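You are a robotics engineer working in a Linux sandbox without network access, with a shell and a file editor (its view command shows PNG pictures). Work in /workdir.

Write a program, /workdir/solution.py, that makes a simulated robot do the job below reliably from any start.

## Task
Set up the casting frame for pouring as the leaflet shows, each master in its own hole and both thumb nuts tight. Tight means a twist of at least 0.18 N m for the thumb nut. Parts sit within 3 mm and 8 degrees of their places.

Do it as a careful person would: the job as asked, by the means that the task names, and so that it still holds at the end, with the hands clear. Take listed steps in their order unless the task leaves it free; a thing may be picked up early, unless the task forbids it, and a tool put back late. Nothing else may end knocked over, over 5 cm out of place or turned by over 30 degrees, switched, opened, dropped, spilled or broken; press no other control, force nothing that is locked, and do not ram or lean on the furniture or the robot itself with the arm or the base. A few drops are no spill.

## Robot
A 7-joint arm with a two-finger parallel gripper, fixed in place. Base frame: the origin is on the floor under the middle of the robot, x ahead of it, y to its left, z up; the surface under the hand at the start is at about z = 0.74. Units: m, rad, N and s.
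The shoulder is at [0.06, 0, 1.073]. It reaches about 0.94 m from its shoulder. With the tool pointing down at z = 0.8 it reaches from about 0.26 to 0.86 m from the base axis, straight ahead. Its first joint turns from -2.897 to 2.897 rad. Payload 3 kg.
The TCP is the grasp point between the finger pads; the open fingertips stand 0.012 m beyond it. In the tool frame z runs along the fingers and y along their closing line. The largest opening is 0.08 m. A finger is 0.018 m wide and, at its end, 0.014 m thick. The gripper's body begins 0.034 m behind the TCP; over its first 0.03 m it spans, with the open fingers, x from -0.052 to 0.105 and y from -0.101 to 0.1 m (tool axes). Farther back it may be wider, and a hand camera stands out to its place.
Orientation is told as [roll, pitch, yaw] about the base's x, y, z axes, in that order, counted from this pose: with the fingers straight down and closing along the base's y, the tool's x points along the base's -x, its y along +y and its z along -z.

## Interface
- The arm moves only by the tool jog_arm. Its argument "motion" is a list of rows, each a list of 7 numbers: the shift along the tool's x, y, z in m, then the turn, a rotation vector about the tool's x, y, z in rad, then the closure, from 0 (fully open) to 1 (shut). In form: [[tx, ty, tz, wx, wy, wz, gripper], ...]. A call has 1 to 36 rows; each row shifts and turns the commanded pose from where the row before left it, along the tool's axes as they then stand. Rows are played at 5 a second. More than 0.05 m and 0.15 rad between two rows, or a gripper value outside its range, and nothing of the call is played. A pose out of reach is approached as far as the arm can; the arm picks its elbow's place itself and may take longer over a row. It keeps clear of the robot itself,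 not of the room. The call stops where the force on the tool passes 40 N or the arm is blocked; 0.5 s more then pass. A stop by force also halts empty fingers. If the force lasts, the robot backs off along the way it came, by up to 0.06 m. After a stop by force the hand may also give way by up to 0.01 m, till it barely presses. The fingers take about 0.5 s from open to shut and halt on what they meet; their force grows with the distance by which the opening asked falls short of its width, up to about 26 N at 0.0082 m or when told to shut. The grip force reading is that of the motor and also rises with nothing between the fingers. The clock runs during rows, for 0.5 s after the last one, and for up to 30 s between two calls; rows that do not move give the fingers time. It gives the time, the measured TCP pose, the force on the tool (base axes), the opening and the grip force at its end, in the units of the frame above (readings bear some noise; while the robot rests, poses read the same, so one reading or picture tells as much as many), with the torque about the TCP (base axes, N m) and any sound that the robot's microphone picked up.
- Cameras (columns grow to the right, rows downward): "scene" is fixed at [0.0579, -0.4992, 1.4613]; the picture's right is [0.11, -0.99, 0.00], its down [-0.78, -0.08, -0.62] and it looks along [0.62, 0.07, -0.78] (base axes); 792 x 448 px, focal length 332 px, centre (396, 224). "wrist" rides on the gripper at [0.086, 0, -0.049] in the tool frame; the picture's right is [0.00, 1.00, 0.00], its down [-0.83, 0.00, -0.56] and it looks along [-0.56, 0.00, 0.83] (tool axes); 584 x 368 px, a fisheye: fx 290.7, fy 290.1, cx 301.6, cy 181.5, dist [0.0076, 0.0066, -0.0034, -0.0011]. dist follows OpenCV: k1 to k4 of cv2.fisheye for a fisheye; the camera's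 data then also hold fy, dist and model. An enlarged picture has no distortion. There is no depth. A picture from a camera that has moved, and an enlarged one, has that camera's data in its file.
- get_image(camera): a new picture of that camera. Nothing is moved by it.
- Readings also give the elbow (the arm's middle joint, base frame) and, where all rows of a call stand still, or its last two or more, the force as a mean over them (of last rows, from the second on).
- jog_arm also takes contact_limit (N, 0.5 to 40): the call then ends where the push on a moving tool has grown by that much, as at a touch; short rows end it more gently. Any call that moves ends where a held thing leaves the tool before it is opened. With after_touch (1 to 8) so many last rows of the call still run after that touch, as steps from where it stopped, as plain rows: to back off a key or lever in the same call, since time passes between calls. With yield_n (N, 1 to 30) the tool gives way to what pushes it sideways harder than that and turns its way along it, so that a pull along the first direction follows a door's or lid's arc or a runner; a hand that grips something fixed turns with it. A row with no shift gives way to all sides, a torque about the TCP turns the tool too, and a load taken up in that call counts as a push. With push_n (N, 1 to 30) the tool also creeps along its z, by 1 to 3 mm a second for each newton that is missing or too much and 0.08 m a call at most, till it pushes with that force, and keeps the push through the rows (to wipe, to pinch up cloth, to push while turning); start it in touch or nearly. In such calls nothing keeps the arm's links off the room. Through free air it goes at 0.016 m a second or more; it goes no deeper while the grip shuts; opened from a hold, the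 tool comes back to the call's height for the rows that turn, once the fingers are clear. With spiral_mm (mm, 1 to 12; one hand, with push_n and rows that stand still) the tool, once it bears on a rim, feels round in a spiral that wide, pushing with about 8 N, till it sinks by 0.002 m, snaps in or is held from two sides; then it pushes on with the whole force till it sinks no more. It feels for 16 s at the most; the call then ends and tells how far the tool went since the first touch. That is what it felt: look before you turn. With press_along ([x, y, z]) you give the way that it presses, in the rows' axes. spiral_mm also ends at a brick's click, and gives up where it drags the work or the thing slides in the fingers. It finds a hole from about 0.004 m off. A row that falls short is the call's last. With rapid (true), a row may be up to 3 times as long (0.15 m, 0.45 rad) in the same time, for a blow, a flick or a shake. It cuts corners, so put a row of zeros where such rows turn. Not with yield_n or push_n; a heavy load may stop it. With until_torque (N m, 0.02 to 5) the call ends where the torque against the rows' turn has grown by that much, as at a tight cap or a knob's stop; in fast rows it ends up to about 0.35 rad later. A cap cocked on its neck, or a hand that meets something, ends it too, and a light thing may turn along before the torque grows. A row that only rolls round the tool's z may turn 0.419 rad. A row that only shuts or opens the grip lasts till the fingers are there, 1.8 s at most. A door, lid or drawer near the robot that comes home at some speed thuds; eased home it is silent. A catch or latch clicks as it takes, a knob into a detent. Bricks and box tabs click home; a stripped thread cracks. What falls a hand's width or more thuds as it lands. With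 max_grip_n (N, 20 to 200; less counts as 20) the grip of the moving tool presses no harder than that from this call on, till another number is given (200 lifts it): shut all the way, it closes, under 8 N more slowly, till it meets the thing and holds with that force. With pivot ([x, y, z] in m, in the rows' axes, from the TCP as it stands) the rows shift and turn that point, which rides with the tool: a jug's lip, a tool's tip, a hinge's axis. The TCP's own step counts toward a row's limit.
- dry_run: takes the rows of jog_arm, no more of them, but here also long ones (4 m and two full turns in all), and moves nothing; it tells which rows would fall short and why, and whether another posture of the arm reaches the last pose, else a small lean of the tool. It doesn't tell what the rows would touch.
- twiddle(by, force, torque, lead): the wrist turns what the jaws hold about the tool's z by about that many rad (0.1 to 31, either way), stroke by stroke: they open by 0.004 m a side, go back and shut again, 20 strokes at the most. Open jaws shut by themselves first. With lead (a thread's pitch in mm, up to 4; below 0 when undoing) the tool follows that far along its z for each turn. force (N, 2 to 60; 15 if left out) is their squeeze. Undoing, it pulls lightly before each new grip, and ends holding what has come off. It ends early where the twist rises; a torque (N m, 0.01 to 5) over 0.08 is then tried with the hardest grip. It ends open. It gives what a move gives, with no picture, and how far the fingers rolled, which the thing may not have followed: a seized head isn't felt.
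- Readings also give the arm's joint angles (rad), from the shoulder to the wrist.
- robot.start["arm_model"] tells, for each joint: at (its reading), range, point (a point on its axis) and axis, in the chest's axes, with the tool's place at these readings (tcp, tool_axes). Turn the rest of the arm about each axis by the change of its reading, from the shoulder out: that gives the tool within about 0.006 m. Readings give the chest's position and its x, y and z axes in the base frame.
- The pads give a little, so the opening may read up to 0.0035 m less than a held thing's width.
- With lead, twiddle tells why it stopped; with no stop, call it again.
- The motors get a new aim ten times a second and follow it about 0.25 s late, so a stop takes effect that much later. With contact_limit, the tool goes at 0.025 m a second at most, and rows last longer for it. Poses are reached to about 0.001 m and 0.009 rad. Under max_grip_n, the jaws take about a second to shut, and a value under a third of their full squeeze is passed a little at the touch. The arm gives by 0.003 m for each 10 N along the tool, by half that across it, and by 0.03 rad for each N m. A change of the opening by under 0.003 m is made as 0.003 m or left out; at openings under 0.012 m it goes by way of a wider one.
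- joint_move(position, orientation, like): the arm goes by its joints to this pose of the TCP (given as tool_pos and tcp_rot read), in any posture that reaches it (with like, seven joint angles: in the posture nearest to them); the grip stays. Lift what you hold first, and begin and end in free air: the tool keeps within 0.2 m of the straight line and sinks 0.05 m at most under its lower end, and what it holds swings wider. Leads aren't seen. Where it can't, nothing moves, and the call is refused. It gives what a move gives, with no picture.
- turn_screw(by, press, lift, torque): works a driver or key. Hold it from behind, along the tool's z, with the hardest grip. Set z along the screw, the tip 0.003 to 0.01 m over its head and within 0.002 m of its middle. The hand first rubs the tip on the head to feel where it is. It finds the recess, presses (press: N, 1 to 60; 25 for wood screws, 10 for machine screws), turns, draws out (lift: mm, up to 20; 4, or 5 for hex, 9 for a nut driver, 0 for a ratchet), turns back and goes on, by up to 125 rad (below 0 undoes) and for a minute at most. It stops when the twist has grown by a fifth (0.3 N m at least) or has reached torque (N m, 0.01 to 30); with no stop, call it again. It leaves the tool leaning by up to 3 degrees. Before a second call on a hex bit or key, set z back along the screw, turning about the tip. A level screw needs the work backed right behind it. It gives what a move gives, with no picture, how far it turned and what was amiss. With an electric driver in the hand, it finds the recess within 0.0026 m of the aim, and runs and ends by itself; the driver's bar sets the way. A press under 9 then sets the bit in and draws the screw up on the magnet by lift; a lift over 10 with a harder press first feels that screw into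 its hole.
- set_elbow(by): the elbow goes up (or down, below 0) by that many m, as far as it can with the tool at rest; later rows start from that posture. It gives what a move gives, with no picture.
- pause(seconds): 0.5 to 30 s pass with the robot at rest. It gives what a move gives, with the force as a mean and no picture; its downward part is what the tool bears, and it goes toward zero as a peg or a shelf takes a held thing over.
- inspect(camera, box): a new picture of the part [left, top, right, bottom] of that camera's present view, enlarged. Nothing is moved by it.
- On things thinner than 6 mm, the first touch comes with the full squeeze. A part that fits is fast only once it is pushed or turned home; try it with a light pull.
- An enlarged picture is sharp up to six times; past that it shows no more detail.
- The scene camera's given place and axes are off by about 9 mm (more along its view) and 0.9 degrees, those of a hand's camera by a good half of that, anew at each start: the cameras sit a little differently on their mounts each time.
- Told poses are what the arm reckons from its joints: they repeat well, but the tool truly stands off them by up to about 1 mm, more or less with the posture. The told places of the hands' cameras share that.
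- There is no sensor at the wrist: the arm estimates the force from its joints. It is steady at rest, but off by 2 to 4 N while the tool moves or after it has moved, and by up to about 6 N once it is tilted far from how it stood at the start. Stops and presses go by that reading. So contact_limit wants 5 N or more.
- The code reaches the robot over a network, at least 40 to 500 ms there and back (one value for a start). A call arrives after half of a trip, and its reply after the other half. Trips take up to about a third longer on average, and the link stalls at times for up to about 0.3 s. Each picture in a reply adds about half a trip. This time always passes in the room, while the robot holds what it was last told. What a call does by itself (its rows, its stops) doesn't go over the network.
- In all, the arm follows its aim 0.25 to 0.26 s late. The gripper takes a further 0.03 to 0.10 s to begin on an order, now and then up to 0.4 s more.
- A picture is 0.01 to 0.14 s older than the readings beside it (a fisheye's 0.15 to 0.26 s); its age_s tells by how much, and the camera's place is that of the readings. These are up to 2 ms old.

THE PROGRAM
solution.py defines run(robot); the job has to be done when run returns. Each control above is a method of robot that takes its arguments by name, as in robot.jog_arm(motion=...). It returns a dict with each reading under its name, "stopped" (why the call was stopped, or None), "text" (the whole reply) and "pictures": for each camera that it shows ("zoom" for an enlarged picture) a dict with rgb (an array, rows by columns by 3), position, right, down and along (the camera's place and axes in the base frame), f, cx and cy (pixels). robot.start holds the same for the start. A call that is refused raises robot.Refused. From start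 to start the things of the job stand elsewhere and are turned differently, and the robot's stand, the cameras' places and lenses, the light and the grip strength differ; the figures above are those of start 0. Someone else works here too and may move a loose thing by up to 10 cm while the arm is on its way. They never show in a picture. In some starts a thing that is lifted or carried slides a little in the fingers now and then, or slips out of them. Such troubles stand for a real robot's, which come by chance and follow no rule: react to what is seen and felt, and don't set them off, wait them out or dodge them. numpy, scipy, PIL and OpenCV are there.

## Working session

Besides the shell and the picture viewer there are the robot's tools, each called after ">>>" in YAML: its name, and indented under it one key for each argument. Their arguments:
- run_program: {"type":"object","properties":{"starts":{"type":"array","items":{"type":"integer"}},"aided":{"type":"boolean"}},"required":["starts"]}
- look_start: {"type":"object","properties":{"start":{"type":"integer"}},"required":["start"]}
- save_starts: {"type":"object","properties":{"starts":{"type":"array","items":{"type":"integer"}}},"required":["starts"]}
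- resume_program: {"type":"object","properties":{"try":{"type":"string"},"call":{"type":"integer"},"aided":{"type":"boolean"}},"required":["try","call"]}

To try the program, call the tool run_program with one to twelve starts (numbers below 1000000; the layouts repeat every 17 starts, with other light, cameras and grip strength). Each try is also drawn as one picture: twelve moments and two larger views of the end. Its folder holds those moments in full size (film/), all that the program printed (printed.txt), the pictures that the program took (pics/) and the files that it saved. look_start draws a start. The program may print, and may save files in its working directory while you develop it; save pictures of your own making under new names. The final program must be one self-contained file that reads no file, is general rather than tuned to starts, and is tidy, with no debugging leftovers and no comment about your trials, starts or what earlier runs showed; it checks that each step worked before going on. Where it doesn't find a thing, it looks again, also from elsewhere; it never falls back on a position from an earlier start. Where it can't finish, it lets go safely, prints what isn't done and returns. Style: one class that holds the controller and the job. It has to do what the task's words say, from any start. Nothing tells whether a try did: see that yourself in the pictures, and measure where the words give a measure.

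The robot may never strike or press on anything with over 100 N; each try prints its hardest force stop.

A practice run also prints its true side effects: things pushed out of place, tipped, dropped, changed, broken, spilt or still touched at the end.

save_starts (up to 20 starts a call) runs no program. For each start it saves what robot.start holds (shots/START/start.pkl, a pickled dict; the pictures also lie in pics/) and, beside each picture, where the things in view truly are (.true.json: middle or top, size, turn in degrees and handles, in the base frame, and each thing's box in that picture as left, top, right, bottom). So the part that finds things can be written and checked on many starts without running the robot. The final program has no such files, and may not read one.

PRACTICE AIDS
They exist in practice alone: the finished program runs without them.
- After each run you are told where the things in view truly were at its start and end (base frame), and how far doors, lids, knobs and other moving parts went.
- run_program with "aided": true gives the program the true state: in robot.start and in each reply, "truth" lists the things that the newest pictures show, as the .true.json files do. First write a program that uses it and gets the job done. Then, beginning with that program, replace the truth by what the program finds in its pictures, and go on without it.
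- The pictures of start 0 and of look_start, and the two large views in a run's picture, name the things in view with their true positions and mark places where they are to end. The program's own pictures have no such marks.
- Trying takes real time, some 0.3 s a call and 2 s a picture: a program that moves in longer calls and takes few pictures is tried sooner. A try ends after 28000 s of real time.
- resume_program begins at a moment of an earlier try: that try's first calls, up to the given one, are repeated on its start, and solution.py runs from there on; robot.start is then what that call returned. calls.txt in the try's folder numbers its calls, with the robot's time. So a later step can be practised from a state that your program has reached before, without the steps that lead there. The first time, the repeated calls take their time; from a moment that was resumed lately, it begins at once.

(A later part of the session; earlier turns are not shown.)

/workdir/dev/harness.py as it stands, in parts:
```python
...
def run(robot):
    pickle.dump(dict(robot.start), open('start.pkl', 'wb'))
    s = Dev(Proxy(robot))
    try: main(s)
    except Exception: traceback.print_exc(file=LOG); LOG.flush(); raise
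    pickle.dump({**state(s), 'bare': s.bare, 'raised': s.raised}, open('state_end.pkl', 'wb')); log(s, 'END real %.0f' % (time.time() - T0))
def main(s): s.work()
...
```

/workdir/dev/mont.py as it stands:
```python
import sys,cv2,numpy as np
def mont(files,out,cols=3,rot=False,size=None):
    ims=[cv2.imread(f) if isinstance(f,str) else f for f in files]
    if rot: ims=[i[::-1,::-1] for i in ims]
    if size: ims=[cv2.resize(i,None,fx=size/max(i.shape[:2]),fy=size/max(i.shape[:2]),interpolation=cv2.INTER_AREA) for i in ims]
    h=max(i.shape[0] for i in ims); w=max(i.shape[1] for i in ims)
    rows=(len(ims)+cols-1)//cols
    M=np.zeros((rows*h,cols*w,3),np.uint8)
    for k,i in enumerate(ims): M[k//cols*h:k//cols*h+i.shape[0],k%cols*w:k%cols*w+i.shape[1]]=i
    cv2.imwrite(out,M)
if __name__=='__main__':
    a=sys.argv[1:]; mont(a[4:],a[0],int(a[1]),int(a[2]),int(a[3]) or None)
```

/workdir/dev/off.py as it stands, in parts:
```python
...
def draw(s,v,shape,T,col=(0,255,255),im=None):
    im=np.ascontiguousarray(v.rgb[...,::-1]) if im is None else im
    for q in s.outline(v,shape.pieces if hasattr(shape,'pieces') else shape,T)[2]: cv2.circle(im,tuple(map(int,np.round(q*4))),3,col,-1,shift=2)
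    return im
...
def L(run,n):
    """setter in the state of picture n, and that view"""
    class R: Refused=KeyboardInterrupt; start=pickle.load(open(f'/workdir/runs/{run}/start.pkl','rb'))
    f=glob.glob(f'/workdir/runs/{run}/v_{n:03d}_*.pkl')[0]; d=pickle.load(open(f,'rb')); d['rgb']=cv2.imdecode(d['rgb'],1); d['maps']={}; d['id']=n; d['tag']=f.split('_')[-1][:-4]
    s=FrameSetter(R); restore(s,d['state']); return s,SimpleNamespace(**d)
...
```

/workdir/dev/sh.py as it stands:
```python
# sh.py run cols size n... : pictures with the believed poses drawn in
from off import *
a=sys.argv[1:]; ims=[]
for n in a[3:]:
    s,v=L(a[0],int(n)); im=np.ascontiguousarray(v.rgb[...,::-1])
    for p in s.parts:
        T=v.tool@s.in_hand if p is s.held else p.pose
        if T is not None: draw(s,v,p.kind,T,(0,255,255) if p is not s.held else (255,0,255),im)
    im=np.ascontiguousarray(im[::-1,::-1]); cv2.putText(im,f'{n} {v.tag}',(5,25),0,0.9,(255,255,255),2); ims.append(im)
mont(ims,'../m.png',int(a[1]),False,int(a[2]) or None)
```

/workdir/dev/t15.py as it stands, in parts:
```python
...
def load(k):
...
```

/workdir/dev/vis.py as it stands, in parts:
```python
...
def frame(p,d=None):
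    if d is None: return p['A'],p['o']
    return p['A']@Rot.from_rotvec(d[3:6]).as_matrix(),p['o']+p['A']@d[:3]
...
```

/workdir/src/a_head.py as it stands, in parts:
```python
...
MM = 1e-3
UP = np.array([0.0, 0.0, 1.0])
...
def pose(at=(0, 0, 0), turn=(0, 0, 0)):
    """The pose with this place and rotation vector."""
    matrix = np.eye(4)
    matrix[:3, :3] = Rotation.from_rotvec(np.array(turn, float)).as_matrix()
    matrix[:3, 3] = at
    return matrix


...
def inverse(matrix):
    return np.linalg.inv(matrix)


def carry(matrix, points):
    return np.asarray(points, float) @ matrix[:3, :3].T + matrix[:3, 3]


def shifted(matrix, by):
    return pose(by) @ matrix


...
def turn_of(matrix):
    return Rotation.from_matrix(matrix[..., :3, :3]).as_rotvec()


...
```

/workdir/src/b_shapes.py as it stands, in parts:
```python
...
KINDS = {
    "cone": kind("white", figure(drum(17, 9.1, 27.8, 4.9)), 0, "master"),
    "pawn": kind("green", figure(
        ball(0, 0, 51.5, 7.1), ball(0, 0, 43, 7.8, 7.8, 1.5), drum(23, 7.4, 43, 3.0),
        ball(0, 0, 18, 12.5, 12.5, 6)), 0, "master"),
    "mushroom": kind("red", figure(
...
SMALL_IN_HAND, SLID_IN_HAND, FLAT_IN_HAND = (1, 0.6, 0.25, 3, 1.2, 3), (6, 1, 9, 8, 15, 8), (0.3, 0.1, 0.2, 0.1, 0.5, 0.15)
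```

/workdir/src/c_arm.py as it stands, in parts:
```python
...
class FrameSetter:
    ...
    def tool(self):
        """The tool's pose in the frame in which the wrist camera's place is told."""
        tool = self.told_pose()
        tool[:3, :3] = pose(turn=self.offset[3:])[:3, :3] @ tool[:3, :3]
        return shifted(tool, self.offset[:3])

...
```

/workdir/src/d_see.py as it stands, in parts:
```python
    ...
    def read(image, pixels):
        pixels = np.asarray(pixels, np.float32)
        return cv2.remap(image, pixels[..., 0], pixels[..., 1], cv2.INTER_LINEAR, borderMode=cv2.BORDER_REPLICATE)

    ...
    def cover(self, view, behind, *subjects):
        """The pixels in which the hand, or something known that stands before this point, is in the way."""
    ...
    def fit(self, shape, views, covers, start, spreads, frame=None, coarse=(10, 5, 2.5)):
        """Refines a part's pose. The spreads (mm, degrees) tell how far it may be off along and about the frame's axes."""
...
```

>>> run_program:
  starts: [1021,1024,1028,1029,1036,1026]

```text
start 1021: the program ran to its end; ended at 1597 s after 831 calls; force stops 0; side effects: none; picture: runs/031_start1021/film.png
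truly, at the start (base frame, m): casting plate middle [0.633, -0.095, 0.794], turned -99.0 degrees; locating cone middle [0.805, -0.371, 0.754], turned 82.0 degrees; owl master middle [0.424, -0.35, 0.77], turned -140.0 degrees; cat master middle [0.779, -0.215, 0.768], turned -67.0 degrees; rabbit master middle [0.502, -0.34, 0.767], turned 150.0 degrees; penguin master middle [0.806, -0.48, 0.767], turned -4.0 degrees; mushroom master middle [0.672, -0.432, 0.759], turned 54.0 degrees; pawn master middle [0.76, -0.052, 0.769], turned 38.0 degrees; locating cone middle [0.517, -0.26, 0.754], turned 29.0 degrees; long wall middle [0.678, 0.182, 0.782], turned -84.0 degrees; short wall middle [0.583, 0.173, 0.782], turned -84.0 degrees; long wall middle [0.726, 0.187, 0.782], turned -84.0 degrees; short wall middle [0.631, 0.177, 0.782], turned -84.0 degrees; clamp bar middle [0.717, -0.371, 0.746], turned -94.0 degrees; thumb nut middle [0.477, -0.083, 0.747], turned 176.0 degrees; thumb nut middle [0.454, 0.018, 0.747], turned -88.0 degrees
truly, at the end (base frame, m): casting plate middle [0.63, -0.094, 0.794], turned -99.0 degrees; locating cone middle [0.619, -0.037, 0.764], turned 104.0 degrees; owl master middle [0.612, -0.073, 0.779], turned -98.0 degrees; cat master middle [0.609, -0.11, 0.777], turned -99.0 degrees; rabbit master middle [0.604, -0.144, 0.776], turned -99.0 degrees; penguin master middle [0.659, -0.044, 0.777], turned -98.0 degrees; mushroom master middle [0.653, -0.08, 0.774], turned -95.0 degrees; pawn master middle [0.647, -0.115, 0.779], turned 83.0 degrees; long wall middle [0.675, -0.101, 0.785], turned -99.0 degrees; short wall middle [0.643, -0.016, 0.785], turned 171.0 degrees; long wall middle [0.586, -0.087, 0.785], turned -99.0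 degrees; short wall middle [0.618, -0.171, 0.785], turned 171.0 degrees; clamp bar middle [0.63, -0.093, 0.827], turned 81.0 degrees; thumb nut middle [0.647, 0.011, 0.84], turned 157.0 degrees; thumb nut middle [0.613, -0.198, 0.84], turned -179.0 degrees; wall holder middle [0.655, 0.18, 0.75], turned -84.0 degrees
The casting frame is set up.

start 1024: the program ran to its end; ended at 1848 s after 970 calls; force stops 0; side effects: none; picture: runs/031_start1024/film.png
truly, at the start (base frame, m): casting plate middle [0.703, 0.005, 0.794], turned 91.0 degrees; locating cone middle [0.513, 0.01, 0.754], turned -103.0 degrees; owl master middle [0.725, -0.317, 0.77], turned -79.0 degrees; cat master middle [0.844, -0.442, 0.768], turned -147.0 degrees; rabbit master middle [0.845, -0.093, 0.767], turned 64.0 degrees; penguin master middle [0.548, -0.329, 0.767], turned 179.0 degrees; mushroom master middle [0.841, -0.385, 0.765], turned 111.0 degrees; pawn master middle [0.566, -0.187, 0.769], turned -65.0 degrees; locating cone middle [0.715, -0.165, 0.754], turned -148.0 degrees; long wall middle [0.614, 0.26, 0.782], turned -98.0 degrees; short wall middle [0.519, 0.274, 0.782], turned -98.0 degrees; long wall middle [0.662, 0.254, 0.782], turned -98.0 degrees; short wall middle [0.567, 0.267, 0.782], turned -98.0 degrees; clamp bar middle [0.802, -0.289, 0.746], turned 67.0 degrees; thumb nut middle [0.563, -0.113, 0.747], turned 20.0 degrees; thumb nut middle [0.814, -0.031, 0.747], turned -32.0 degrees
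truly, at the end (base frame, m): casting plate middle [0.702, 0.005, 0.794], turned 90.0 degrees; locating cone middle [0.681, 0.059, 0.764], turned -19.0 degrees; owl master middle [0.723, -0.013, 0.779], turned 90.0 degrees; cat master middle [0.72, 0.026, 0.777], turned 92.0 degrees; rabbit master middle [0.719, 0.059, 0.776], turned 90.0 degrees; penguin master middle [0.681, -0.049, 0.777], turned 91.0 degrees; mushroom master middle [0.682, -0.012, 0.774], turned 90.0 degrees; pawn master middle [0.682, 0.023, 0.779], turned 5.0 degrees; long wall middle [0.747, 0.006, 0.785], turned -90.0 degrees; short wall middle [0.701, 0.084, 0.785], turned -180.0 degrees; long wall middle [0.657, 0.005, 0.785], turned -90.0 degrees; short wall middle [0.702, -0.073, 0.785], turned -180.0 degrees; clamp bar middle [0.702, 0.006, 0.827], turned 90.0 degrees; thumb nut middle [0.701, 0.111, 0.84], turned 77.0 degrees; thumb nut middle [0.702, -0.101, 0.84], turned 43.0 degrees; wall holder middle [0.591, 0.264, 0.75], turned -98.0 degrees
Trying again: the hand has no room with the cat as it is held.
The casting frame is set up.

start 1028: the program ran to its end; ended at 2091 s after 1035 calls; force stops 0; side effects: none; picture: runs/031_start1028/film.png
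truly, at the start (base frame, m): casting plate middle [0.532, 0.5, 0.794], turned -42.0 degrees; locating cone middle [0.73, 0.479, 0.754], turned 5.0 degrees; owl master middle [0.913, 0.215, 0.77], turned -169.0 degrees; cat master middle [0.483, 0.373, 0.768], turned 2.0 degrees; rabbit master middle [0.598, 0.212, 0.749], turned -4.0 degrees; penguin master middle [0.443, 0.214, 0.767], turned 160.0 degrees; mushroom master middle [0.508, 0.123, 0.765], turned -82.0 degrees; pawn master middle [0.439, 0.328, 0.769], turned 47.0 degrees; locating cone middle [0.615, 0.066, 0.754], turned 122.0 degrees; long wall middle [0.283, 0.628, 0.782], turned -77.0 degrees; short wall middle [0.189, 0.607, 0.782], turned -77.0 degrees; long wall middle [0.33, 0.639, 0.782], turned -77.0 degrees; short wall middle [0.236, 0.617, 0.782], turned -77.0 degrees; clamp bar middle [0.761, 0.358, 0.746], turned -56.0 degrees; thumb nut middle [0.665, 0.556, 0.747], turned -135.0 degrees; thumb nut middle [0.338, 0.422, 0.747], turned 28.0 degrees
truly, at the end (base frame, m): casting plate middle [0.53, 0.499, 0.794], turned -43.0 degrees; locating cone middle [0.477, 0.521, 0.764], turned 23.0 degrees; owl master middle [0.502, 0.495, 0.779], turned -44.0 degrees; cat master middle [0.532, 0.471, 0.777], turned -44.0 degrees; rabbit master middle [0.557, 0.449, 0.776], turned -43.0 degrees; penguin master middle [0.504, 0.55, 0.777], turned -42.0 degrees; mushroom master middle [0.531, 0.525, 0.774], turned -43.0 degrees; pawn master middle [0.557, 0.501, 0.779], turned 89.0 degrees; long wall middle [0.499, 0.466, 0.785], turned -43.0 degrees; short wall middle [0.588, 0.445, 0.785], turned -133.0 degrees; long wall middle [0.56, 0.532, 0.785], turned -43.0 degrees; short wall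 middle [0.472, 0.552, 0.785], turned -133.0 degrees; clamp bar middle [0.53, 0.498, 0.827], turned -43.0 degrees; thumb nut middle [0.452, 0.571, 0.84], turned -37.0 degrees; thumb nut middle [0.608, 0.427, 0.84], turned 46.0 degrees; casting frame leaflet middle [0.761, 0.658, 0.873], turned -46.0 degrees
Trying again: the rabbit slipped out of the fingers.
Trying again: the rabbit slipped out of the fingers.
Trying again: the rabbit slipped out of the fingers.
The casting frame is set up.

start 1029: the program ran to its end; ended at 1660 s after 858 calls; force stops 0; side effects: none; picture: runs/031_start1029/film.png
truly, at the start (base frame, m): casting plate middle [0.7, -0.129, 0.794], turned -86.0 degrees; locating cone middle [0.371, -0.398, 0.754], turned 177.0 degrees; owl master middle [0.874, -0.356, 0.77], turned -133.0 degrees; cat master middle [0.415, -0.207, 0.768], turned -53.0 degrees; rabbit master middle [0.558, -0.064, 0.767], turned 92.0 degrees; penguin master middle [0.761, -0.45, 0.767], turned -136.0 degrees; mushroom master middle [0.584, -0.165, 0.765], turned -4.0 degrees; pawn master middle [0.525, -0.009, 0.769], turned 142.0 degrees; locating cone middle [0.391, -0.296, 0.754], turned -155.0 degrees; long wall middle [0.739, 0.192, 0.782], turned -81.0 degrees; short wall middle [0.644, 0.177, 0.782], turned -81.0 degrees; long wall middle [0.786, 0.199, 0.782], turned -81.0 degrees; short wall middle [0.691, 0.185, 0.782], turned -81.0 degrees; clamp bar middle [0.715, -0.425, 0.746], turned -90.0 degrees; thumb nut middle [0.533, -0.246, 0.747], turned -13.0 degrees; thumb nut middle [0.472, -0.073, 0.747], turned -71.0 degrees
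truly, at the end (base frame, m): casting plate middle [0.698, -0.127, 0.794], turned -86.0 degrees; locating cone middle [0.674, -0.074, 0.764], turned 47.0 degrees; owl master middle [0.676, -0.11, 0.779], turned -86.0 degrees; cat master middle [0.681, -0.148, 0.777], turned -87.0 degrees; rabbit master middle [0.684, -0.182, 0.776], turned -85.0 degrees; penguin master middle [0.715, -0.071, 0.777], turned -85.0 degrees; mushroom master middle [0.717, -0.108, 0.774], turned -85.0 degrees; pawn master middle [0.719, -0.143, 0.779], turned -167.0 degrees; locating cone middle [0.722, -0.179, 0.764], turned -70.0 degrees; long wall middle [0.743, -0.123, 0.785], turned -86.0 degrees; short wall middle [0.704, -0.205, 0.785], turned -176.0 degrees; long wall middle [0.653, -0.13, 0.785], turned 94.0 degrees; short wall middle [0.693, -0.048, 0.785], turned -176.0 degrees; clamp bar middle [0.698, -0.127, 0.827], turned 94.0 degrees; thumb nut middle [0.706, -0.232, 0.84], turned -23.0 degrees; thumb nut middle [0.69, -0.021, 0.84], turned -104.0 degrees
The casting frame is set up.

start 1036: the program ran to its end; ended at 1805 s after 837 calls; force stops 0; side effects: none; picture: runs/031_start1036/film.png
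truly, at the start (base frame, m): casting plate middle [0.464, 0.54, 0.794], turned -38.0 degrees; locating cone middle [0.493, 0.298, 0.754], turned -111.0 degrees; owl master middle [0.546, 0.14, 0.77], turned -53.0 degrees; cat master middle [0.762, 0.388, 0.768], turned 173.0 degrees; rabbit master middle [0.605, 0.406, 0.767], turned -172.0 degrees; penguin master middle [0.767, 0.502, 0.767], turned 142.0 degrees; mushroom master middle [0.702, 0.129, 0.765], turned 176.0 degrees; pawn master middle [0.54, 0.622, 0.769], turned -134.0 degrees; locating cone middle [0.387, 0.332, 0.754], turned -28.0 degrees; long wall middle [0.242, 0.717, 0.782], turned -39.0 degrees; short wall middle [0.182, 0.643, 0.782], turned -39.0 degrees; long wall middle [0.273, 0.754, 0.782], turned -39.0 degrees; short wall middle [0.212, 0.68, 0.782], turned -39.0 degrees; clamp bar middle [0.735, 0.346, 0.746], turned -45.0 degrees; thumb nut middle [0.305, 0.42, 0.747], turned 161.0 degrees; thumb nut middle [0.408, 0.226, 0.747], turned 17.0 degrees
truly, at the end (base frame, m): casting plate middle [0.459, 0.538, 0.794], turned -39.0 degrees; locating cone middle [0.405, 0.556, 0.764], turned -92.0 degrees; owl master middle [0.432, 0.533, 0.779], turned -38.0 degrees; cat master middle [0.463, 0.511, 0.777], turned -40.0 degrees; rabbit master middle [0.49, 0.49, 0.776], turned -41.0 degrees; penguin master middle [0.43, 0.588, 0.777], turned -38.0 degrees; mushroom master middle [0.458, 0.565, 0.774], turned -36.0 degrees; pawn master middle [0.486, 0.543, 0.779], turned -91.0 degrees; long wall middle [0.431, 0.503, 0.785], turned -39.0 degrees; short wall middle [0.521, 0.489, 0.785], turned -129.0 degrees; long wall middle [0.487, 0.573, 0.785], turned -39.0 degrees; short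 wall middle [0.398, 0.587, 0.785], turned -129.0 degrees; clamp bar middle [0.459, 0.538, 0.827], turned 141.0 degrees; thumb nut middle [0.542, 0.472, 0.84], turned 143.0 degrees; thumb nut middle [0.376, 0.604, 0.84], turned -8.0 degrees; casting frame leaflet middle [0.649, 0.75, 0.873], turned -37.0 degrees
The casting frame is set up.

start 1026: the program ran to its end; ended at 1857 s after 925 calls; force stops 0; side effects: none; picture: runs/031_start1026/film.png
truly, at the start (base frame, m): casting plate middle [0.667, -0.075, 0.794], turned -91.0 degrees; locating cone middle [0.809, -0.138, 0.754], turned -47.0 degrees; owl master middle [0.488, -0.304, 0.77], turned -96.0 degrees; cat master middle [0.617, -0.531, 0.768], turned -154.0 degrees; rabbit master middle [0.491, -0.464, 0.767], turned 81.0 degrees; penguin master middle [0.541, -0.536, 0.767], turned 146.0 degrees; mushroom master middle [0.711, -0.448, 0.765], turned -164.0 degrees; pawn master middle [0.808, -0.025, 0.769], turned -141.0 degrees; locating cone middle [0.775, -0.471, 0.754], turned 102.0 degrees; long wall middle [0.686, 0.246, 0.782], turned -67.0 degrees; short wall middle [0.597, 0.208, 0.782], turned -67.0 degrees; long wall middle [0.73, 0.265, 0.782], turned -67.0 degrees; short wall middle [0.641, 0.227, 0.782], turned -67.0 degrees; clamp bar middle [0.801, -0.391, 0.746], turned -80.0 degrees; thumb nut middle [0.549, -0.121, 0.747], turned -2.0 degrees; thumb nut middle [0.506, -0.021, 0.747], turned 4.0 degrees
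truly, at the end (base frame, m): casting plate middle [0.665, -0.074, 0.794], turned -91.0 degrees; locating cone middle [0.684, -0.128, 0.764], turned -48.0 degrees; owl master middle [0.644, -0.055, 0.779], turned -91.0 degrees; cat master middle [0.646, -0.093, 0.777], turned -91.0 degrees; rabbit master middle [0.646, -0.127, 0.776], turned -92.0 degrees; penguin master middle [0.687, -0.02, 0.777], turned -91.0 degrees; mushroom master middle [0.685, -0.057, 0.774], turned -90.0 degrees; pawn master middle [0.684, -0.092, 0.779], turned -102.0 degrees; locating cone middle [0.646, -0.019, 0.764], turned 130.0 degrees; long wall middle [0.62, -0.073, 0.785], turned -91.0 degrees; short wall middle [0.663, -0.152, 0.785], turned 179.0 degrees; long wall middle [0.71, -0.075, 0.785], turned -91.0 degrees; short wall middle [0.666, 0.005, 0.785], turned -1.0 degrees; clamp bar middle [0.665, -0.074, 0.827], turned -91.0 degrees; thumb nut middle [0.667, 0.032, 0.84], turned -30.0 degrees; thumb nut middle [0.662, -0.18, 0.84], turned -13.0 degrees
Trying again: the hand has no room with the cone as it is held.
The casting frame is set up.
```

```bash
cd /workdir; ls runs/031_start1028 | grep -v "^v_\|^state_"; ls runs/031_start1028/film; ls dev | tr '\n' ' '; head -c 600 runs/031_start1028/printed.txt
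```

```text
calls.txt
film
film.png
log.txt
pics
printed.txt
solution.py
start.pkl
00_0s.png
01_63s.png
02_136s.png
03_224s.png
04_313s.png
05_490s.png
06_702s.png
07_1021s.png
08_1193s.png
09_1470s.png
10_1744s.png
11_2091s.png
base.py cal.py collect.py d007_full.npy d007_plate.npy ed.py exp1.py fitm.py fitp.py harness.py layouts.py lying.pkl m1.py m_survey.py mk.sh mklay.py model_cat.json model_cone.json model_mushroom.json model_owl.json model_pawn.json model_penguin.json model_rabbit.json mont.py moved.py off.py pk.py plans.py pv.py refit.py rs.sh sh.py sil.py stable.pkl stable.py t1.py t10.py t11.py t12.py t13.py t14.py t15.py t15.txt t16.py t17.py t18.py t19.py t2.py t20.py t21.py t22.py t23.py t24.py t25.py t26.py t27.py t28.py t29.py t3.py t30.py t30a.txt t30b.txt t31.py t32.py t33.py t34.py t35.py t36.py t4.py t40.py t41.py t42.py t43.py t5.py t50.py t51.py t52.py t6.py t60.py t61.py t62.py t63.py t64.py t65.py t66.py t67.py t68.py t69.py t7.py t70.py t71.py t72.py t73.py t8.py t80.py t81.py t9.py vis.py x_all.py x_exp.py x_nuts.py x_resume.py x_see.py x_swivel.py Trying again: the rabbit slipped out of the fingers.
Trying again: the rabbit slipped out of the fingers.
Trying again: the rabbit slipped out of the fingers.
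The casting frame is set up.
```

```bash
cd /workdir && for s in 1024 1026 1028; do echo == $s; cut -c1-190 runs/031_start$s/log.txt | grep -v " lower False\|fit_plate\|empty_hand\|is_home True" | grep -B8 -A12 SETBACK; done
```

```text
== 1024
 601.2 #352  fit_anew v106 [844.0 -440.2 739.7 y-147.1 t0.1] 0.92
 601.2 #352  plan_parking cat at [ 3.3 -9.  52.7] pitch 45 w 13.1 goal [512.0 -506.0 739.3 y-150.0 t0.0]
 609.9 #355  fit v109 0.94 moved [-0.0 0.0 -0.1 y0.1 t0.0]
 619.6 #362  pick width 11.8 force [0.2, 0.2, -1.6] [30.4 -1.5 43.8] [ -46.7   27.2 -112.7]
 624.4 #364  fit v110 0.42 moved [-1.5 -1.1 0.3 y-0.9 t2.4]
 624.4 #364  fit v110 0.92 moved [-3.3 0.1 -0.1 y14.1 t2.7]
 624.4 #364  fit v110 0.93 moved [-3.3 0.0 5.9 y14.2 t2.7]
 624.4 #364  measure_held [29.2  1.3 45.1] [-42.6  34.2 -99.5]
 624.4 #364  SETBACK in set_down the hand has no room with the cat as it is held
 627.1 #365  plan_parking cat at [  4.  -14.4  53.4] pitch 47 w 13.8 goal [512.0 -506.0 739.3 y-90.0 t0.0]
 639.0 #371       ! jog_arm stopped in row 8: the force on the tool changed by as much a force: [2.4, 0.0, -0.1] wrist_torque: [-0.13, 0.42, -0.13] width: 0.0118
 644.6 #375  set_down 
 681.0 #402  spot_parts v111 missing [] tilted []
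 681.0 #402  ===== review
 698.9 #408  fit v124 0.75 moved [0.0 -0.2 -0.5 y-0.0 t0.7]
 698.9 #408  fit v124 0.89 moved [-0.2 -0.2 -0.5 y-0.2 t1.1]
 698.9 #408  fit v124 0.92 moved [-0.4 -0.0 -0.5 y0.6 t0.1]
 698.9 #408  fit v124 0.92 moved [0.2 -0.2 -0.6 y-0.0 t0.1]
 698.9 #408  fit v124 0.76 moved [-0.2 -0.1 -0.7 y-0.1 t0.4]
 698.9 #408  fit v124 0.88 moved [-0.1 -0.3 -0.6 y-1.2 t0.2]
 698.9 #408  fit v124 0.93 moved [-0.3 -0.3 -0.8 y-1.1 t0.1]
== 1026
 374.1 #206  fit_anew v68 [775.2 -471.9 740.2 y-21.8 t0.0] 0.89
 374.1 #206  plan_placing at [-3.8 -0.  23.8] pitch 24 w 19.7 goal [647.6 -21.8 750.0 y-0.9 t0.0]
 381.2 #209  fit v71 0.92 moved [-0.2 -0.0 -0.0 y0.0 t0.0]
 391.8 #216  pick width 18.6 force [0.2, -0.2, -0.3] [ 5.9  0.1 22.9] [ 0.2 24.  -0.6]
 397.6 #218  fit v72 0.29 moved [0.4 0.5 0.1 y-0.4 t4.2]
 397.6 #218  fit v72 0.40 moved [-33.8 -4.1 5.0 y1.8 t7.6]
 397.6 #218  fit v72 0.54 moved [21.4 0.1 -2.4 y0.4 t26.4]
 397.6 #218  measure_held [-10.3   0.1  39.2] [-0.7 -2.4 -0.3]
 397.6 #219  SETBACK in insert the hand has no room with the cone as it is held
 400.2 #220  plan_parking cone at [-8.5 -0.7 41.6] pitch 3 w 20.6 goal [420.0 334.0 740.0 y60.0 t0.0]
 419.7 #230  set_down 
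 458.3 #257  spot_parts v74 missing [] tilted ['cone[420.0 329.2 753.6 y156.7 t108.3]']
 458.3 #257  ===== review
 484.5 #263  fit v87 0.79 moved [-0.1 -0.3 0.3 y-0.1 t0.6]
 484.5 #263  fit v87 0.87 moved [0.1 0.1 0.0 y0.1 t1.2]
 484.5 #263  fit v87 0.90 moved [-0.0 -0.1 -0.1 y0.8 t0.2]
 484.5 #263  fit v87 0.93 moved [0.1 0.0 -0.1 y0.1 t0.3]
 484.5 #263  review []
 484.5 #263  ===== cone move 1 4 real 448
 497.1 #269  fit_anew v90 [418.1 329.2 750.0 y148.8 t89.9] 0.90
 497.1 #269  plan_parking cone at [-0.7  9.8 17.4] pitch 34 w 19.7 goal [528.0 450.0 740.0 y135.0 t0.0]
== 1028
 427.8 #236  ===== cone move 1 4 real 400
 438.4 #242  fit_anew v78 [476.9 521.3 748.8 y45.2 t0.8] 0.83
 438.4 #242  ===== rabbit move 0 5 real 407
 450.0 #248  fit_anew v81 [612.0 232.8 751.3 y-1.0 t99.1] 0.90
 450.0 #248  plan_parking rabbit at [-8.2  4.3 22. ] pitch 69 w 25.4 goal [736.7 -30.0 738.9 y-89.8 t12.0]
 458.6 #251  fit v84 0.94 moved [-0.1 -0.4 0.8 y-0.0 t0.2]
 468.8 #258  pick width 24.4 force [-0.7, -3.2, -4.2] [-17.2   2.9  17.1] [  97.    -8.4 -141.3]
 472.6 #259       ! jog_arm stopped in row 15: the held thing left the tool; the command force: [-0.8, -1.9, -2.8] wrist_torque: [0.14, 0.04, 0.06] width: 0.0 heard: thud
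 472.6 #259  SETBACK in travel the rabbit slipped out of the fingers
 511.3 #287  spot_parts v85 missing [] tilted ['rabbit[701.7 -168.6 742.3 y41.4 t49.5]']
 511.3 #287  ===== review
 535.9 #293  fit v98 0.73 moved [-0.2 -0.3 -0.0 y-0.0 t0.6]
 535.9 #293  fit v98 0.88 moved [-0.2 0.2 -0.4 y-0.2 t1.3]
 535.9 #293  fit v98 0.91 moved [-0.2 0.3 -0.5 y0.6 t0.1]
 535.9 #293  fit v98 0.91 moved [-0.2 0.1 -0.5 y-0.2 t0.4]
 535.9 #293  fit v98 0.68 moved [-0.1 0.4 -0.2 y-0.0 t0.7]
 535.9 #293  review []
 535.9 #293  ===== rabbit move 1 5 real 486
 549.1 #299  fit_anew v101 [697.9 -140.6 751.9 y-152.0 t101.3] 0.93
 549.1 #299  plan_parking rabbit at [ 1.9 -1.1  3.9] pitch 97 w 19.8 goal [640.1 -24.2 753.2 y-47.0 t101.3]
 561.7 #302  fit v104 0.95 moved [-0.1 -0.1 -0.1 y0.0 t0.0]
 573.8 #309       ! jog_arm stopped in row 5: the held thing left the tool; the commande force: [-1.1, -1.1, -2.0] wrist_torque: [0.3, -0.05, 0.05] width: 0.0
 573.8 #309  SETBACK in pick the rabbit slipped out of the fingers
 616.0 #337  spot_parts v105 missing [] tilted ['rabbit[704.8 -173.6 741.1 y1.0 t54.8]']
 616.0 #337  ===== review
 639.5 #343  fit v118 0.77 moved [-0.1 -0.4 -0.6 y-0.2 t0.5]
 639.5 #343  fit v118 0.89 moved [-0.2 0.4 -0.8 y0.5 t1.1]
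 639.5 #343  fit v118 0.92 moved [-0.3 0.5 -0.7 y-0.0 t0.2]
 639.5 #343  fit v118 0.91 moved [-0.2 0.2 -1.0 y-0.0 t0.2]
 639.5 #343  fit v118 0.72 moved [0.1 0.4 -0.7 y-0.1 t0.7]
 639.5 #343  review []
 639.5 #343  ===== rabbit move 2 5 real 562
 652.7 #349  fit_anew v121 [698.0 -143.4 752.2 y-148.6 t101.4] 0.89
 652.7 #349  plan_parking rabbit at [ 7.  -2.8  7.4] pitch 90 w 19.7 goal [638.6 -23.3 753.3 y-58.6 t101.4]
 661.6 #352  fit v124 0.95 moved [-0.2 -0.2 -0.5 y-0.0 t0.1]
 673.2 #359  pick width 18.8 force [-0.4, -0.7, -2.0] [ 6.8 -0.   7.6] [-115.3   22.6 -115. ]
 677.9 #360       ! jog_arm stopped in row 21: the held thing left the tool; the command force: [-2.5, -0.1, -1.5] wrist_torque: [0.14, 0.0, -0.12] width: 0.0 heard: thud
 677.9 #360  SETBACK in travel the rabbit slipped out of the fingers
 697.0 #369  travel miss [-0.1  1.1  2.9] [0.782, 0.133, -0.696, 2.171, 0.089, 1.091, -0.061]
 718.1 #388  spot_parts v125 missing [] tilted ['rabbit[604.4 -55.1 752.8 y-90.8 t96.9]']
 718.1 #388  ===== review
 741.4 #394  fit v138 0.77 moved [-0.2 -0.3 -0.3 y-0.0 t0.7]
 741.4 #394  fit v138 0.88 moved [-0.3 0.2 -0.5 y-0.6 t1.3]
 741.4 #394  fit v138 0.91 moved [-0.3 0.3 -0.5 y0.7 t0.1]
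 741.4 #394  fit v138 0.91 moved [-0.3 0.1 -0.8 y-0.1 t0.4]
 741.4 #394  fit v138 0.74 moved [-0.1 0.4 -0.5 y0.0 t0.5]
 741.4 #394  review []
 741.4 #394  ===== rabbit move 3 5 real 639
 754.8 #400  fit_anew v141 [606.1 -56.8 751.5 y-141.7 t99.6] 0.92
 754.8 #400  plan_parking rabbit at [6.4 1.3 6. ] pitch 97 w 19.8 goal [760.8 -29.8 751.7 y-111.7 t99.6]
```

```bash
cd /workdir/dev && cat > slips.py <<'E'
from off import *
import re,collections
rows=[]
for f in sorted(glob.glob('/workdir/runs/0[23]*/state_end.pkl')):
    run=f.split('/')[-2]
    if run[:3] in ('025','026','028'): continue
    d=pickle.load(open(f,'rb')); Lg=open(f.replace('state_end.pkl','log.txt')).read().split('\n')
    G=[(p['name'],g) for p in d['parts'] for g in p['tried']]
    plan=None; ev=[]
    for l in Lg:
        m=re.search(r'plan_(placing|parking).*? at \[(.*?)\] pitch (\d+)',l)
        if m and 'empty' not in l: 
            at=np.array(m.group(2).split(),float); c=[(n,g) for n,g in G if np.abs(g.tool[:3,3]*1e3-at).max()<.11]
            if c: ev.append([c[0][0],c[0][1],'ok',m.group(1)])
        if ev and 'slipped' in l and 'SETBACK' in l: ev[-1][2]='SLIP'
        if ev and 'not sit' in l and 'SETBACK' in l: ev[-1][2]='SLID'
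    for n,g,res,how in ev:
        c=carry(inverse(g.tool),g.contact)*1e3
        rows.append((run,n,KINDS[n].family,round(c[2],1),round(abs(c[0]),1),round(np.degrees(np.arccos(min(1,-g.tool[2,2])))),round(g.contact[2]*1e3),res,how))
slipruns={r[0] for r in rows if r[7]!='ok'}
print(len(rows),len(slipruns),len({r[0] for r in rows}))
for name,sel in (('trouble runs',lambda r:r[0] in slipruns),('others',lambda r:r[0] not in slipruns)):
    T=collections.defaultdict(lambda:[0,0])
    for r in rows:
        if sel(r): k=(r[2],r[3],r[4]); T[k][0]+=r[7]!='ok'; T[k][1]+=1
    print(name); [print('  ',k,v) for k,v in sorted(T.items())]
for r in rows:
    if r[7]!='ok': print(r)
E
python3 slips.py; python3 sh.py 031_start1026 3 520 71 72 73
```

```text
367 13 23
trouble runs
   ('bar', np.float64(7.5), np.float64(0.0)) [2, 8]
   ('bar', np.float64(10.0), np.float64(0.0)) [1, 2]
   ('master', np.float64(2.0), np.float64(0.0)) [0, 6]
   ('master', np.float64(3.0), np.float64(0.0)) [0, 1]
   ('master', np.float64(3.0), np.float64(5.5)) [1, 1]
   ('master', np.float64(5.0), np.float64(0.0)) [1, 11]
   ('master', np.float64(7.5), np.float64(0.0)) [5, 21]
   ('master', np.float64(7.5), np.float64(5.5)) [1, 2]
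   ('master', np.float64(9.0), np.float64(0.0)) [4, 26]
   ('master', np.float64(9.5), np.float64(0.0)) [1, 12]
   ('master', np.float64(9.5), np.float64(5.5)) [0, 6]
   ('nut', np.float64(2.0), np.float64(0.0)) [7, 16]
   ('nut', np.float64(5.0), np.float64(0.0)) [6, 18]
   ('nut', np.float64(9.0), np.float64(0.0)) [1, 1]
   ('nut', np.float64(9.5), np.float64(0.0)) [1, 4]
   ('nut', np.float64(9.5), np.float64(5.5)) [4, 22]
   ('wall', np.float64(0.0), np.float64(0.0)) [6, 21]
   ('wall', np.float64(4.0), np.float64(0.0)) [3, 32]
   ('wall', np.float64(10.4), np.float64(0.0)) [0, 3]
others
   ('bar', np.float64(7.5), np.float64(0.0)) [0, 8]
   ('bar', np.float64(10.0), np.float64(0.0)) [0, 1]
   ('master', np.float64(2.0), np.float64(0.0)) [0, 8]
   ('master', np.float64(5.0), np.float64(0.0)) [0, 13]
   ('master', np.float64(7.5), np.float64(0.0)) [0, 28]
   ('master', np.float64(9.0), np.float64(0.0)) [0, 38]
   ('master', np.float64(9.5), np.float64(5.5)) [0, 1]
   ('nut', np.float64(2.0), np.float64(0.0)) [0, 1]
   ('nut', np.float64(5.0), np.float64(0.0)) [0, 17]
   ('nut', np.float64(7.5), np.float64(0.0)) [0, 1]
   ('wall', np.float64(0.0), np.float64(0.0)) [0, 9]
   ('wall', np.float64(4.0), np.float64(0.0)) [0, 29]
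('020_start200', 'cone', 'master', np.float64(7.5), np.float64(0.0), 0, 13, 'SLIP', 'placing')
('020_start200', 'cone', 'master', np.float64(9.5), np.float64(0.0), 83, 10, 'SLIP', 'parking')
('020_start200', 'thumb nut', 'nut', np.float64(5.0), np.float64(0.0), 0, 8, 'SLIP', 'placing')
('021_start5', 'long wall', 'wall', np.float64(0.0), np.float64(0.0), 0, 68, 'SLIP', 'placing')
('021_start5', 'short wall', 'wall', np.float64(0.0), np.float64(0.0), 0, 68, 'SLIP', 'placing')
('021_start5', 'short wall', 'wall', np.float64(0.0), np.float64(0.0), 0, 68, 'SLIP', 'placing')
('021_start5', 'clamp bar', 'bar', np.float64(7.5), np.float64(0.0), 0, 6, 'SLIP', 'placing')
('021_start5', 'thumb nut', 'nut', np.float64(9.0), np.float64(0.0), 0, 12, 'SLIP', 'placing')
('021_start9', 'long wall', 'wall', np.float64(0.0), np.float64(0.0), 0, 68, 'SLIP', 'placing')
('021_start9', 'short wall', 'wall', np.float64(4.0), np.float64(0.0), 0, 68, 'SLIP', 'placing')
('021_start9', 'clamp bar', 'bar', np.float64(7.5), np.float64(0.0), 0, 6, 'SLIP', 'placing')
('023_start3', 'long wall', 'wall', np.float64(0.0), np.float64(0.0), 0, 68, 'SLIP', 'placing')
('023_start3', 'thumb nut', 'nut', np.float64(5.0), np.float64(0.0), 0, 12, 'SLIP', 'parking')
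('023_start3', 'long wall', 'wall', np.float64(0.0), np.float64(0.0), 35, 68, 'SLIP', 'parking')
('023_start3', 'short wall', 'wall', np.float64(4.0), np.float64(0.0), 0, 68, 'SLIP', 'placing')
('023_start3', 'clamp bar', 'bar', np.float64(10.0), np.float64(0.0), 12, 6, 'SLIP', 'placing')
('023_start3', 'thumb nut', 'nut', np.float64(9.5), np.float64(5.5), 160, 8, 'SLIP', 'parking')
('023_start3', 'thumb nut', 'nut', np.float64(9.5), np.float64(5.5), 160, 8, 'SLIP', 'parking')
('023_start3', 'thumb nut', 'nut', np.float64(9.5), np.float64(5.5), 160, 8, 'SLIP', 'parking')
('024_start301', 'thumb nut', 'nut', np.float64(2.0), np.float64(0.0), 0, 12, 'SLIP', 'placing')
('024_start301', 'thumb nut', 'nut', np.float64(9.5), np.float64(5.5), 34, 12, 'SLIP', 'parking')
('024_start301', 'thumb nut', 'nut', np.float64(2.0), np.float64(0.0), 0, 12, 'SLIP', 'placing')
('024_start301', 'thumb nut', 'nut', np.float64(2.0), np.float64(0.0), 0, 12, 'SLIP', 'placing')
('024_start304', 'thumb nut', 'nut', np.float64(2.0), np.float64(0.0), 0, 12, 'SLIP', 'placing')
('024_start304', 'thumb nut', 'nut', np.float64(9.5), np.float64(0.0), 34, 12, 'SLIP', 'parking')
('024_start304', 'thumb nut', 'nut', np.float64(5.0), np.float64(0.0), 0, 8, 'SLIP', 'placing')
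('024_start306', 'thumb nut', 'nut', np.float64(2.0), np.float64(0.0), 0, 12, 'SLIP', 'placing')
('024_start306', 'thumb nut', 'nut', np.float64(5.0), np.float64(0.0), 12, 12, 'SLIP', 'parking')
('024_start306', 'thumb nut', 'nut', np.float64(2.0), np.float64(0.0), 0, 12, 'SLIP', 'placing')
('024_start316', 'thumb nut', 'nut', np.float64(2.0), np.float64(0.0), 0, 12, 'SLIP', 'placing')
('024_start316', 'thumb nut', 'nut', np.float64(5.0), np.float64(0.0), 0, 12, 'SLIP', 'placing')
('027_start1005', 'cone', 'master', np.float64(9.0), np.float64(0.0), 0, 13, 'SLIP', 'placing')
('027_start1005', 'mushroom', 'master', np.float64(5.0), np.float64(0.0), 0, 41, 'SLIP', 'placing')
('027_start1010', 'cone', 'master', np.float64(9.0), np.float64(0.0), 24, 16, 'SLID', 'placing')
('027_start1010', 'cone', 'master', np.float64(7.5), np.float64(0.0), 12, 16, 'SLID', 'placing')
('027_start1010', 'cone', 'master', np.float64(7.5), np.float64(0.0), 12, 16, 'SLID', 'placing')
('027_start1010', 'owl', 'master', np.float64(9.0), np.float64(0.0), 0, 34, 'SLIP', 'placing')
('027_start1010', 'cat', 'master', np.float64(7.5), np.float64(0.0), 0, 47, 'SLIP', 'placing')
('027_start1010', 'thumb nut', 'nut', np.float64(5.0), np.float64(0.0), 0, 12, 'SLIP', 'placing')
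('027_start353', 'penguin', 'master', np.float64(9.0), np.float64(0.0), 0, 18, 'SLIP', 'placing')
('029_start1005', 'short wall', 'wall', np.float64(4.0), np.float64(0.0), 0, 68, 'SLIP', 'placing')
('031_start1028', 'rabbit', 'master', np.float64(7.5), np.float64(0.0), 69, 19, 'SLIP', 'parking')
('031_start1028', 'rabbit', 'master', np.float64(3.0), np.float64(5.5), 97, 10, 'SLIP', 'parking')
('031_start1028', 'rabbit', 'master', np.float64(7.5), np.float64(5.5), 90, 13, 'SLIP', 'parking')
```

View /workdir/m.png

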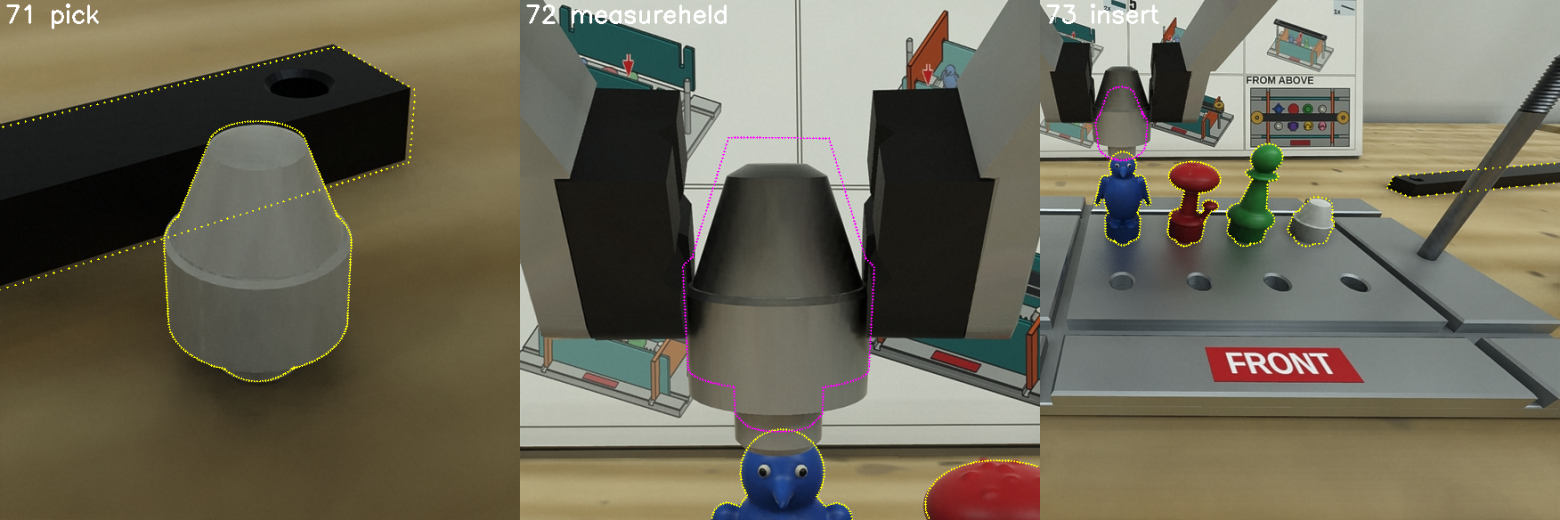

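```bash
cd /workdir/dev && cat > t82.py <<'E'
from off import *
def test(run,n,show=False):
    s,v=L(run,n); part=s.held; shape=part.kind
    point=carry(v.tool@s.in_hand,shape.middle); cover=s.cover(v,point,part); g=v.tool@s.gripped; frame=v.tool@pose(carry(s.gripped,s.contact))
    def txt(p,sc):
        m=inverse(frame)@p@inverse(g)@frame; return '%s %s %.2f'%(m[:3,3]*1e3,np.degrees(turn_of(m)),sc)
    print(run,n,part.name,'contact',carry(s.gripped,s.contact)*1e3)
    res=[s.fit(shape,[v],[cover],g,SMALL_IN_HAND,frame,coarse=())]; print('  nominal',txt(*res[-1]))
    for drop in (0,6):
        res.append(s.fit(shape,[v],[cover],shifted(g,-drop*MM*UP),SLID_IN_HAND,frame)); print('  slid',drop,txt(*res[-1]))
    for drop in (0,4,8):
      for a in (-30,-15,0,15,30):
        st=shifted(frame@pose(turn=(0,np.radians(a),0))@inverse(frame)@g,-drop*MM*UP)
        res.append(s.fit(shape,[v],[cover],st,(2,1,3,5,8,5),frame,coarse=())); print('  pivot',drop,a,txt(*res[-1]))
    best=max(res,key=lambda r:r[1]); return np.ascontiguousarray(draw(s,v,shape,best[0])[::-1,::-1])
ims=[test('031_start1026',72)]
for f in sorted(glob.glob('/workdir/runs/027_start1010/v_*measureheld.pkl')):
    n=int(f.split('/')[-1][2:5]); s,v=L('027_start1010',n)
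    if s.held.name=='cone' and n in range(36,42) or s.held.name=='cone' and 198<n<222: ims.append(test('027_start1010',n))
mont(ims,'../m.png',4,False,400)
E
python3 t82.py
```

```text
031_start1026 72 cone contact [-0.34  0.    8.65]
  nominal [-0.42 -0.66  0.08] [-3.65  0.07  2.05] 0.29
  slid 0 [ 29.01  -1.78 -18.23] [ 6.19 -0.04 -4.7 ] 0.40
  slid 6 [-9.16  0.27 15.06] [  1.03 -26.42  -0.45] 0.54
  pivot 0 -30 [ 0.66 -0.68  0.36] [  0.58 -30.27  -0.13] 0.41
  pivot 0 -15 [ 1.   -0.64  0.13] [ -0.59 -29.35   0.21] 0.44
  pivot 0 0 [-1.27 -0.06  2.39] [-1.02  7.7  -0.89] 0.31
  pivot 0 15 [-3.16  0.18  3.75] [ 0.13 10.54 -0.66] 0.40
  pivot 0 30 [-3.44  0.29  2.59] [ 0.74 34.24  1.23] 0.40
  pivot 4 -30 [5.9  0.11 0.47] [ -0.1  -26.24   0.19] 0.75
  pivot 4 -15 [2.87 0.13 1.95] [  0.15 -11.98   0.16] 0.82
  pivot 4 0 [2.54 0.12 2.09] [  0.23 -10.     0.14] 0.79
  pivot 4 15 [0.95 0.15 2.62] [0.74 2.89 0.69] 0.87
  pivot 4 30 [ 3.21 -0.15  2.11] [-1.25 32.46  3.43] 0.46
  pivot 8 -30 [3.74 0.14 6.68] [ -0.08 -38.91  -0.48] 0.50
  pivot 8 -15 [3.14 0.16 7.54] [  0.35 -15.56   0.19] 0.48
  pivot 8 0 [2.94 0.1  7.97] [2.63 6.3  1.82] 0.53
  pivot 8 15 [3.07 0.18 7.87] [ 0.81 17.16 -0.33] 0.57
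  pivot 8 30 [2.95 0.18 7.97] [ 0.62 18.31 -0.59] 0.57
027_start1010 39 cone contact [-0.12 -0.    8.99]
  nominal [-0.24  0.23 -0.07] [0.38 0.52 0.32] 0.92
  slid 0 [ 6.14  0.37 -2.57] [-4.58  1.81  1.53] 0.57
  slid 6 [ 0.58  2.1  -6.31] [-7.41  6.37  2.11] 0.45
  pivot 0 -30 [ 0.61  0.07 -0.62] [ -0.84 -27.61   1.81] 0.56
  pivot 0 -15 [-0.11  0.23 -0.16] [1.32 0.64 2.41] 0.92
  pivot 0 0 [ 0.02  0.22 -0.26] [1.12 0.91 1.54] 0.92
  pivot 0 15 [ 0.5   0.14 -0.68] [2.18 3.46 3.79] 0.87
  pivot 0 30 [-0.84  0.1   0.37] [ 1.52 33.13  1.2 ] 0.74
  pivot 4 -30 [ 1.47 -0.16  4.08] [  1.03 -29.54  -0.72] 0.43
  pivot 4 -15 [ 3.41 -0.72  1.36] [ -3.1  -14.67   1.39] 0.52
  pivot 4 0 [ 4.99 -1.    0.88] [-0.9   2.14  0.34] 0.49
  pivot 4 15 [ 4.36 -0.97  0.82] [-0.03 16.19  0.47] 0.41
  pivot 4 30 [ 4.88 -0.61  0.35] [-2.67 26.37  2.11] 0.41
  pivot 8 -30 [2.71 0.22 7.76] [ -0.28 -26.09   0.04] 0.42
  pivot 8 -15 [2.7  0.01 7.64] [  1.23 -11.34  -1.09] 0.42
  pivot 8 0 [2.04 0.28 8.47] [ 0.39 -4.51 -0.59] 0.42
  pivot 8 15 [1.62 0.25 8.62] [ 0.53  6.37 -0.65] 0.40
  pivot 8 30 [3.5  0.36 6.87] [ 0.78 35.07 -2.4 ] 0.37
027_start1010 201 cone contact [-0.1   0.    7.57]
  nominal [-0.33  0.22  0.45] [ 0.09  0.9  -0.08] 0.87
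  slid 0 [ 11.49   0.84 -10.8 ] [  9.28 -23.32   0.28] 0.55
  slid 6 [ 22.82   1.89 -16.67] [-11.54  22.16   4.37] 0.47
  pivot 0 -30 [-1.33  0.26  0.64] [ -0.89 -17.13  -0.13] 0.76
  pivot 0 -15 [-0.61  0.22  0.36] [ -0.77 -15.7    1.55] 0.79
  pivot 0 0 [-1.07  0.27  1.06] [ 0.08  1.77 -0.03] 0.92
  pivot 0 15 [-1.1   0.27  1.08] [0.11 2.01 0.03] 0.93
  pivot 0 30 [-1.57  0.19  1.  ] [ 2.76 28.26 -1.55] 0.63
  pivot 4 -30 [-0.62  0.04  4.65] [ -0.5  -33.    -0.05] 0.43
  pivot 4 -15 [ 0.01 -0.68  3.73] [ -2.5  -13.42   0.57] 0.50
  pivot 4 0 [ 0.3  -0.66  3.75] [-2.44  3.66  1.16] 0.59
  pivot 4 15 [ 1.94 -0.41  2.62] [-3.59  9.63  2.24] 0.56
  pivot 4 30 [ 0.31 -0.48  3.58] [-2.57 26.94  2.33] 0.54
  pivot 8 -30 [2.12 0.14 7.46] [  0.65 -31.25   0.76] 0.40
  pivot 8 -15 [1.97 0.25 8.47] [ 0.25 -6.55 -0.09] 0.37
  pivot 8 0 [2.16 0.2  8.25] [ 0.67 -2.42  0.53] 0.40
  pivot 8 15 [-0.89  0.47 10.12] [ 1.46 11.85  0.14] 0.34
  pivot 8 30 [-0.47  0.47  9.49] [ 0.99 28.95 -3.13] 0.34
027_start1010 219 cone contact [-0.19  0.    7.4 ]
  nominal [-0.25  0.11  0.3 ] [-0.07  1.02 -1.56] 0.90
  slid 0 [-1.47 -0.64  0.41] [  4.88 -16.54  -2.51] 0.75
  slid 6 [ 16.71   3.09 -10.59] [-2.64 29.18  1.7 ] 0.52
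  pivot 0 -30 [-0.83  0.31  0.11] [ -2.13 -18.66   1.26] 0.79
  pivot 0 -15 [-0.81  0.2   0.39] [ -1.09 -13.87  -0.95] 0.78
  pivot 0 0 [-0.85  0.16  0.79] [ 0.21  1.84 -0.6 ] 0.94
  pivot 0 15 [-0.87  0.17  0.8 ] [0.49 2.03 0.57] 0.94
  pivot 0 30 [-0.82  0.28  0.37] [ 1.12 28.6  -0.9 ] 0.60
  pivot 4 -30 [-0.26  0.05  4.09] [ -0.54 -34.35   0.7 ] 0.43
  pivot 4 -15 [-1.4   0.    4.51] [ -0.26 -14.08  -1.21] 0.47
  pivot 4 0 [-0.33 -0.56  3.88] [-3.41  5.39  0.62] 0.50
  pivot 4 15 [ 1.66 -0.47  2.6 ] [-4.05 10.63  1.54] 0.47
  pivot 4 30 [ 1.64 -0.54  2.74] [-3.45 28.44  0.76] 0.42
  pivot 8 -30 [1.45 0.09 8.26] [  1.39 -24.09   0.65] 0.35
  pivot 8 -15 [2.35 0.42 8.49] [ 0.52 -9.19  0.73] 0.40
  pivot 8 0 [1.85 0.48 7.98] [-0.92 -2.88 -0.9 ] 0.37
  pivot 8 15 [-0.15  0.37  9.09] [ 0.67  5.53 -0.42] 0.34
  pivot 8 30 [-0.84  0.34  9.36] [ 2.49 31.44 -2.42] 0.33
```

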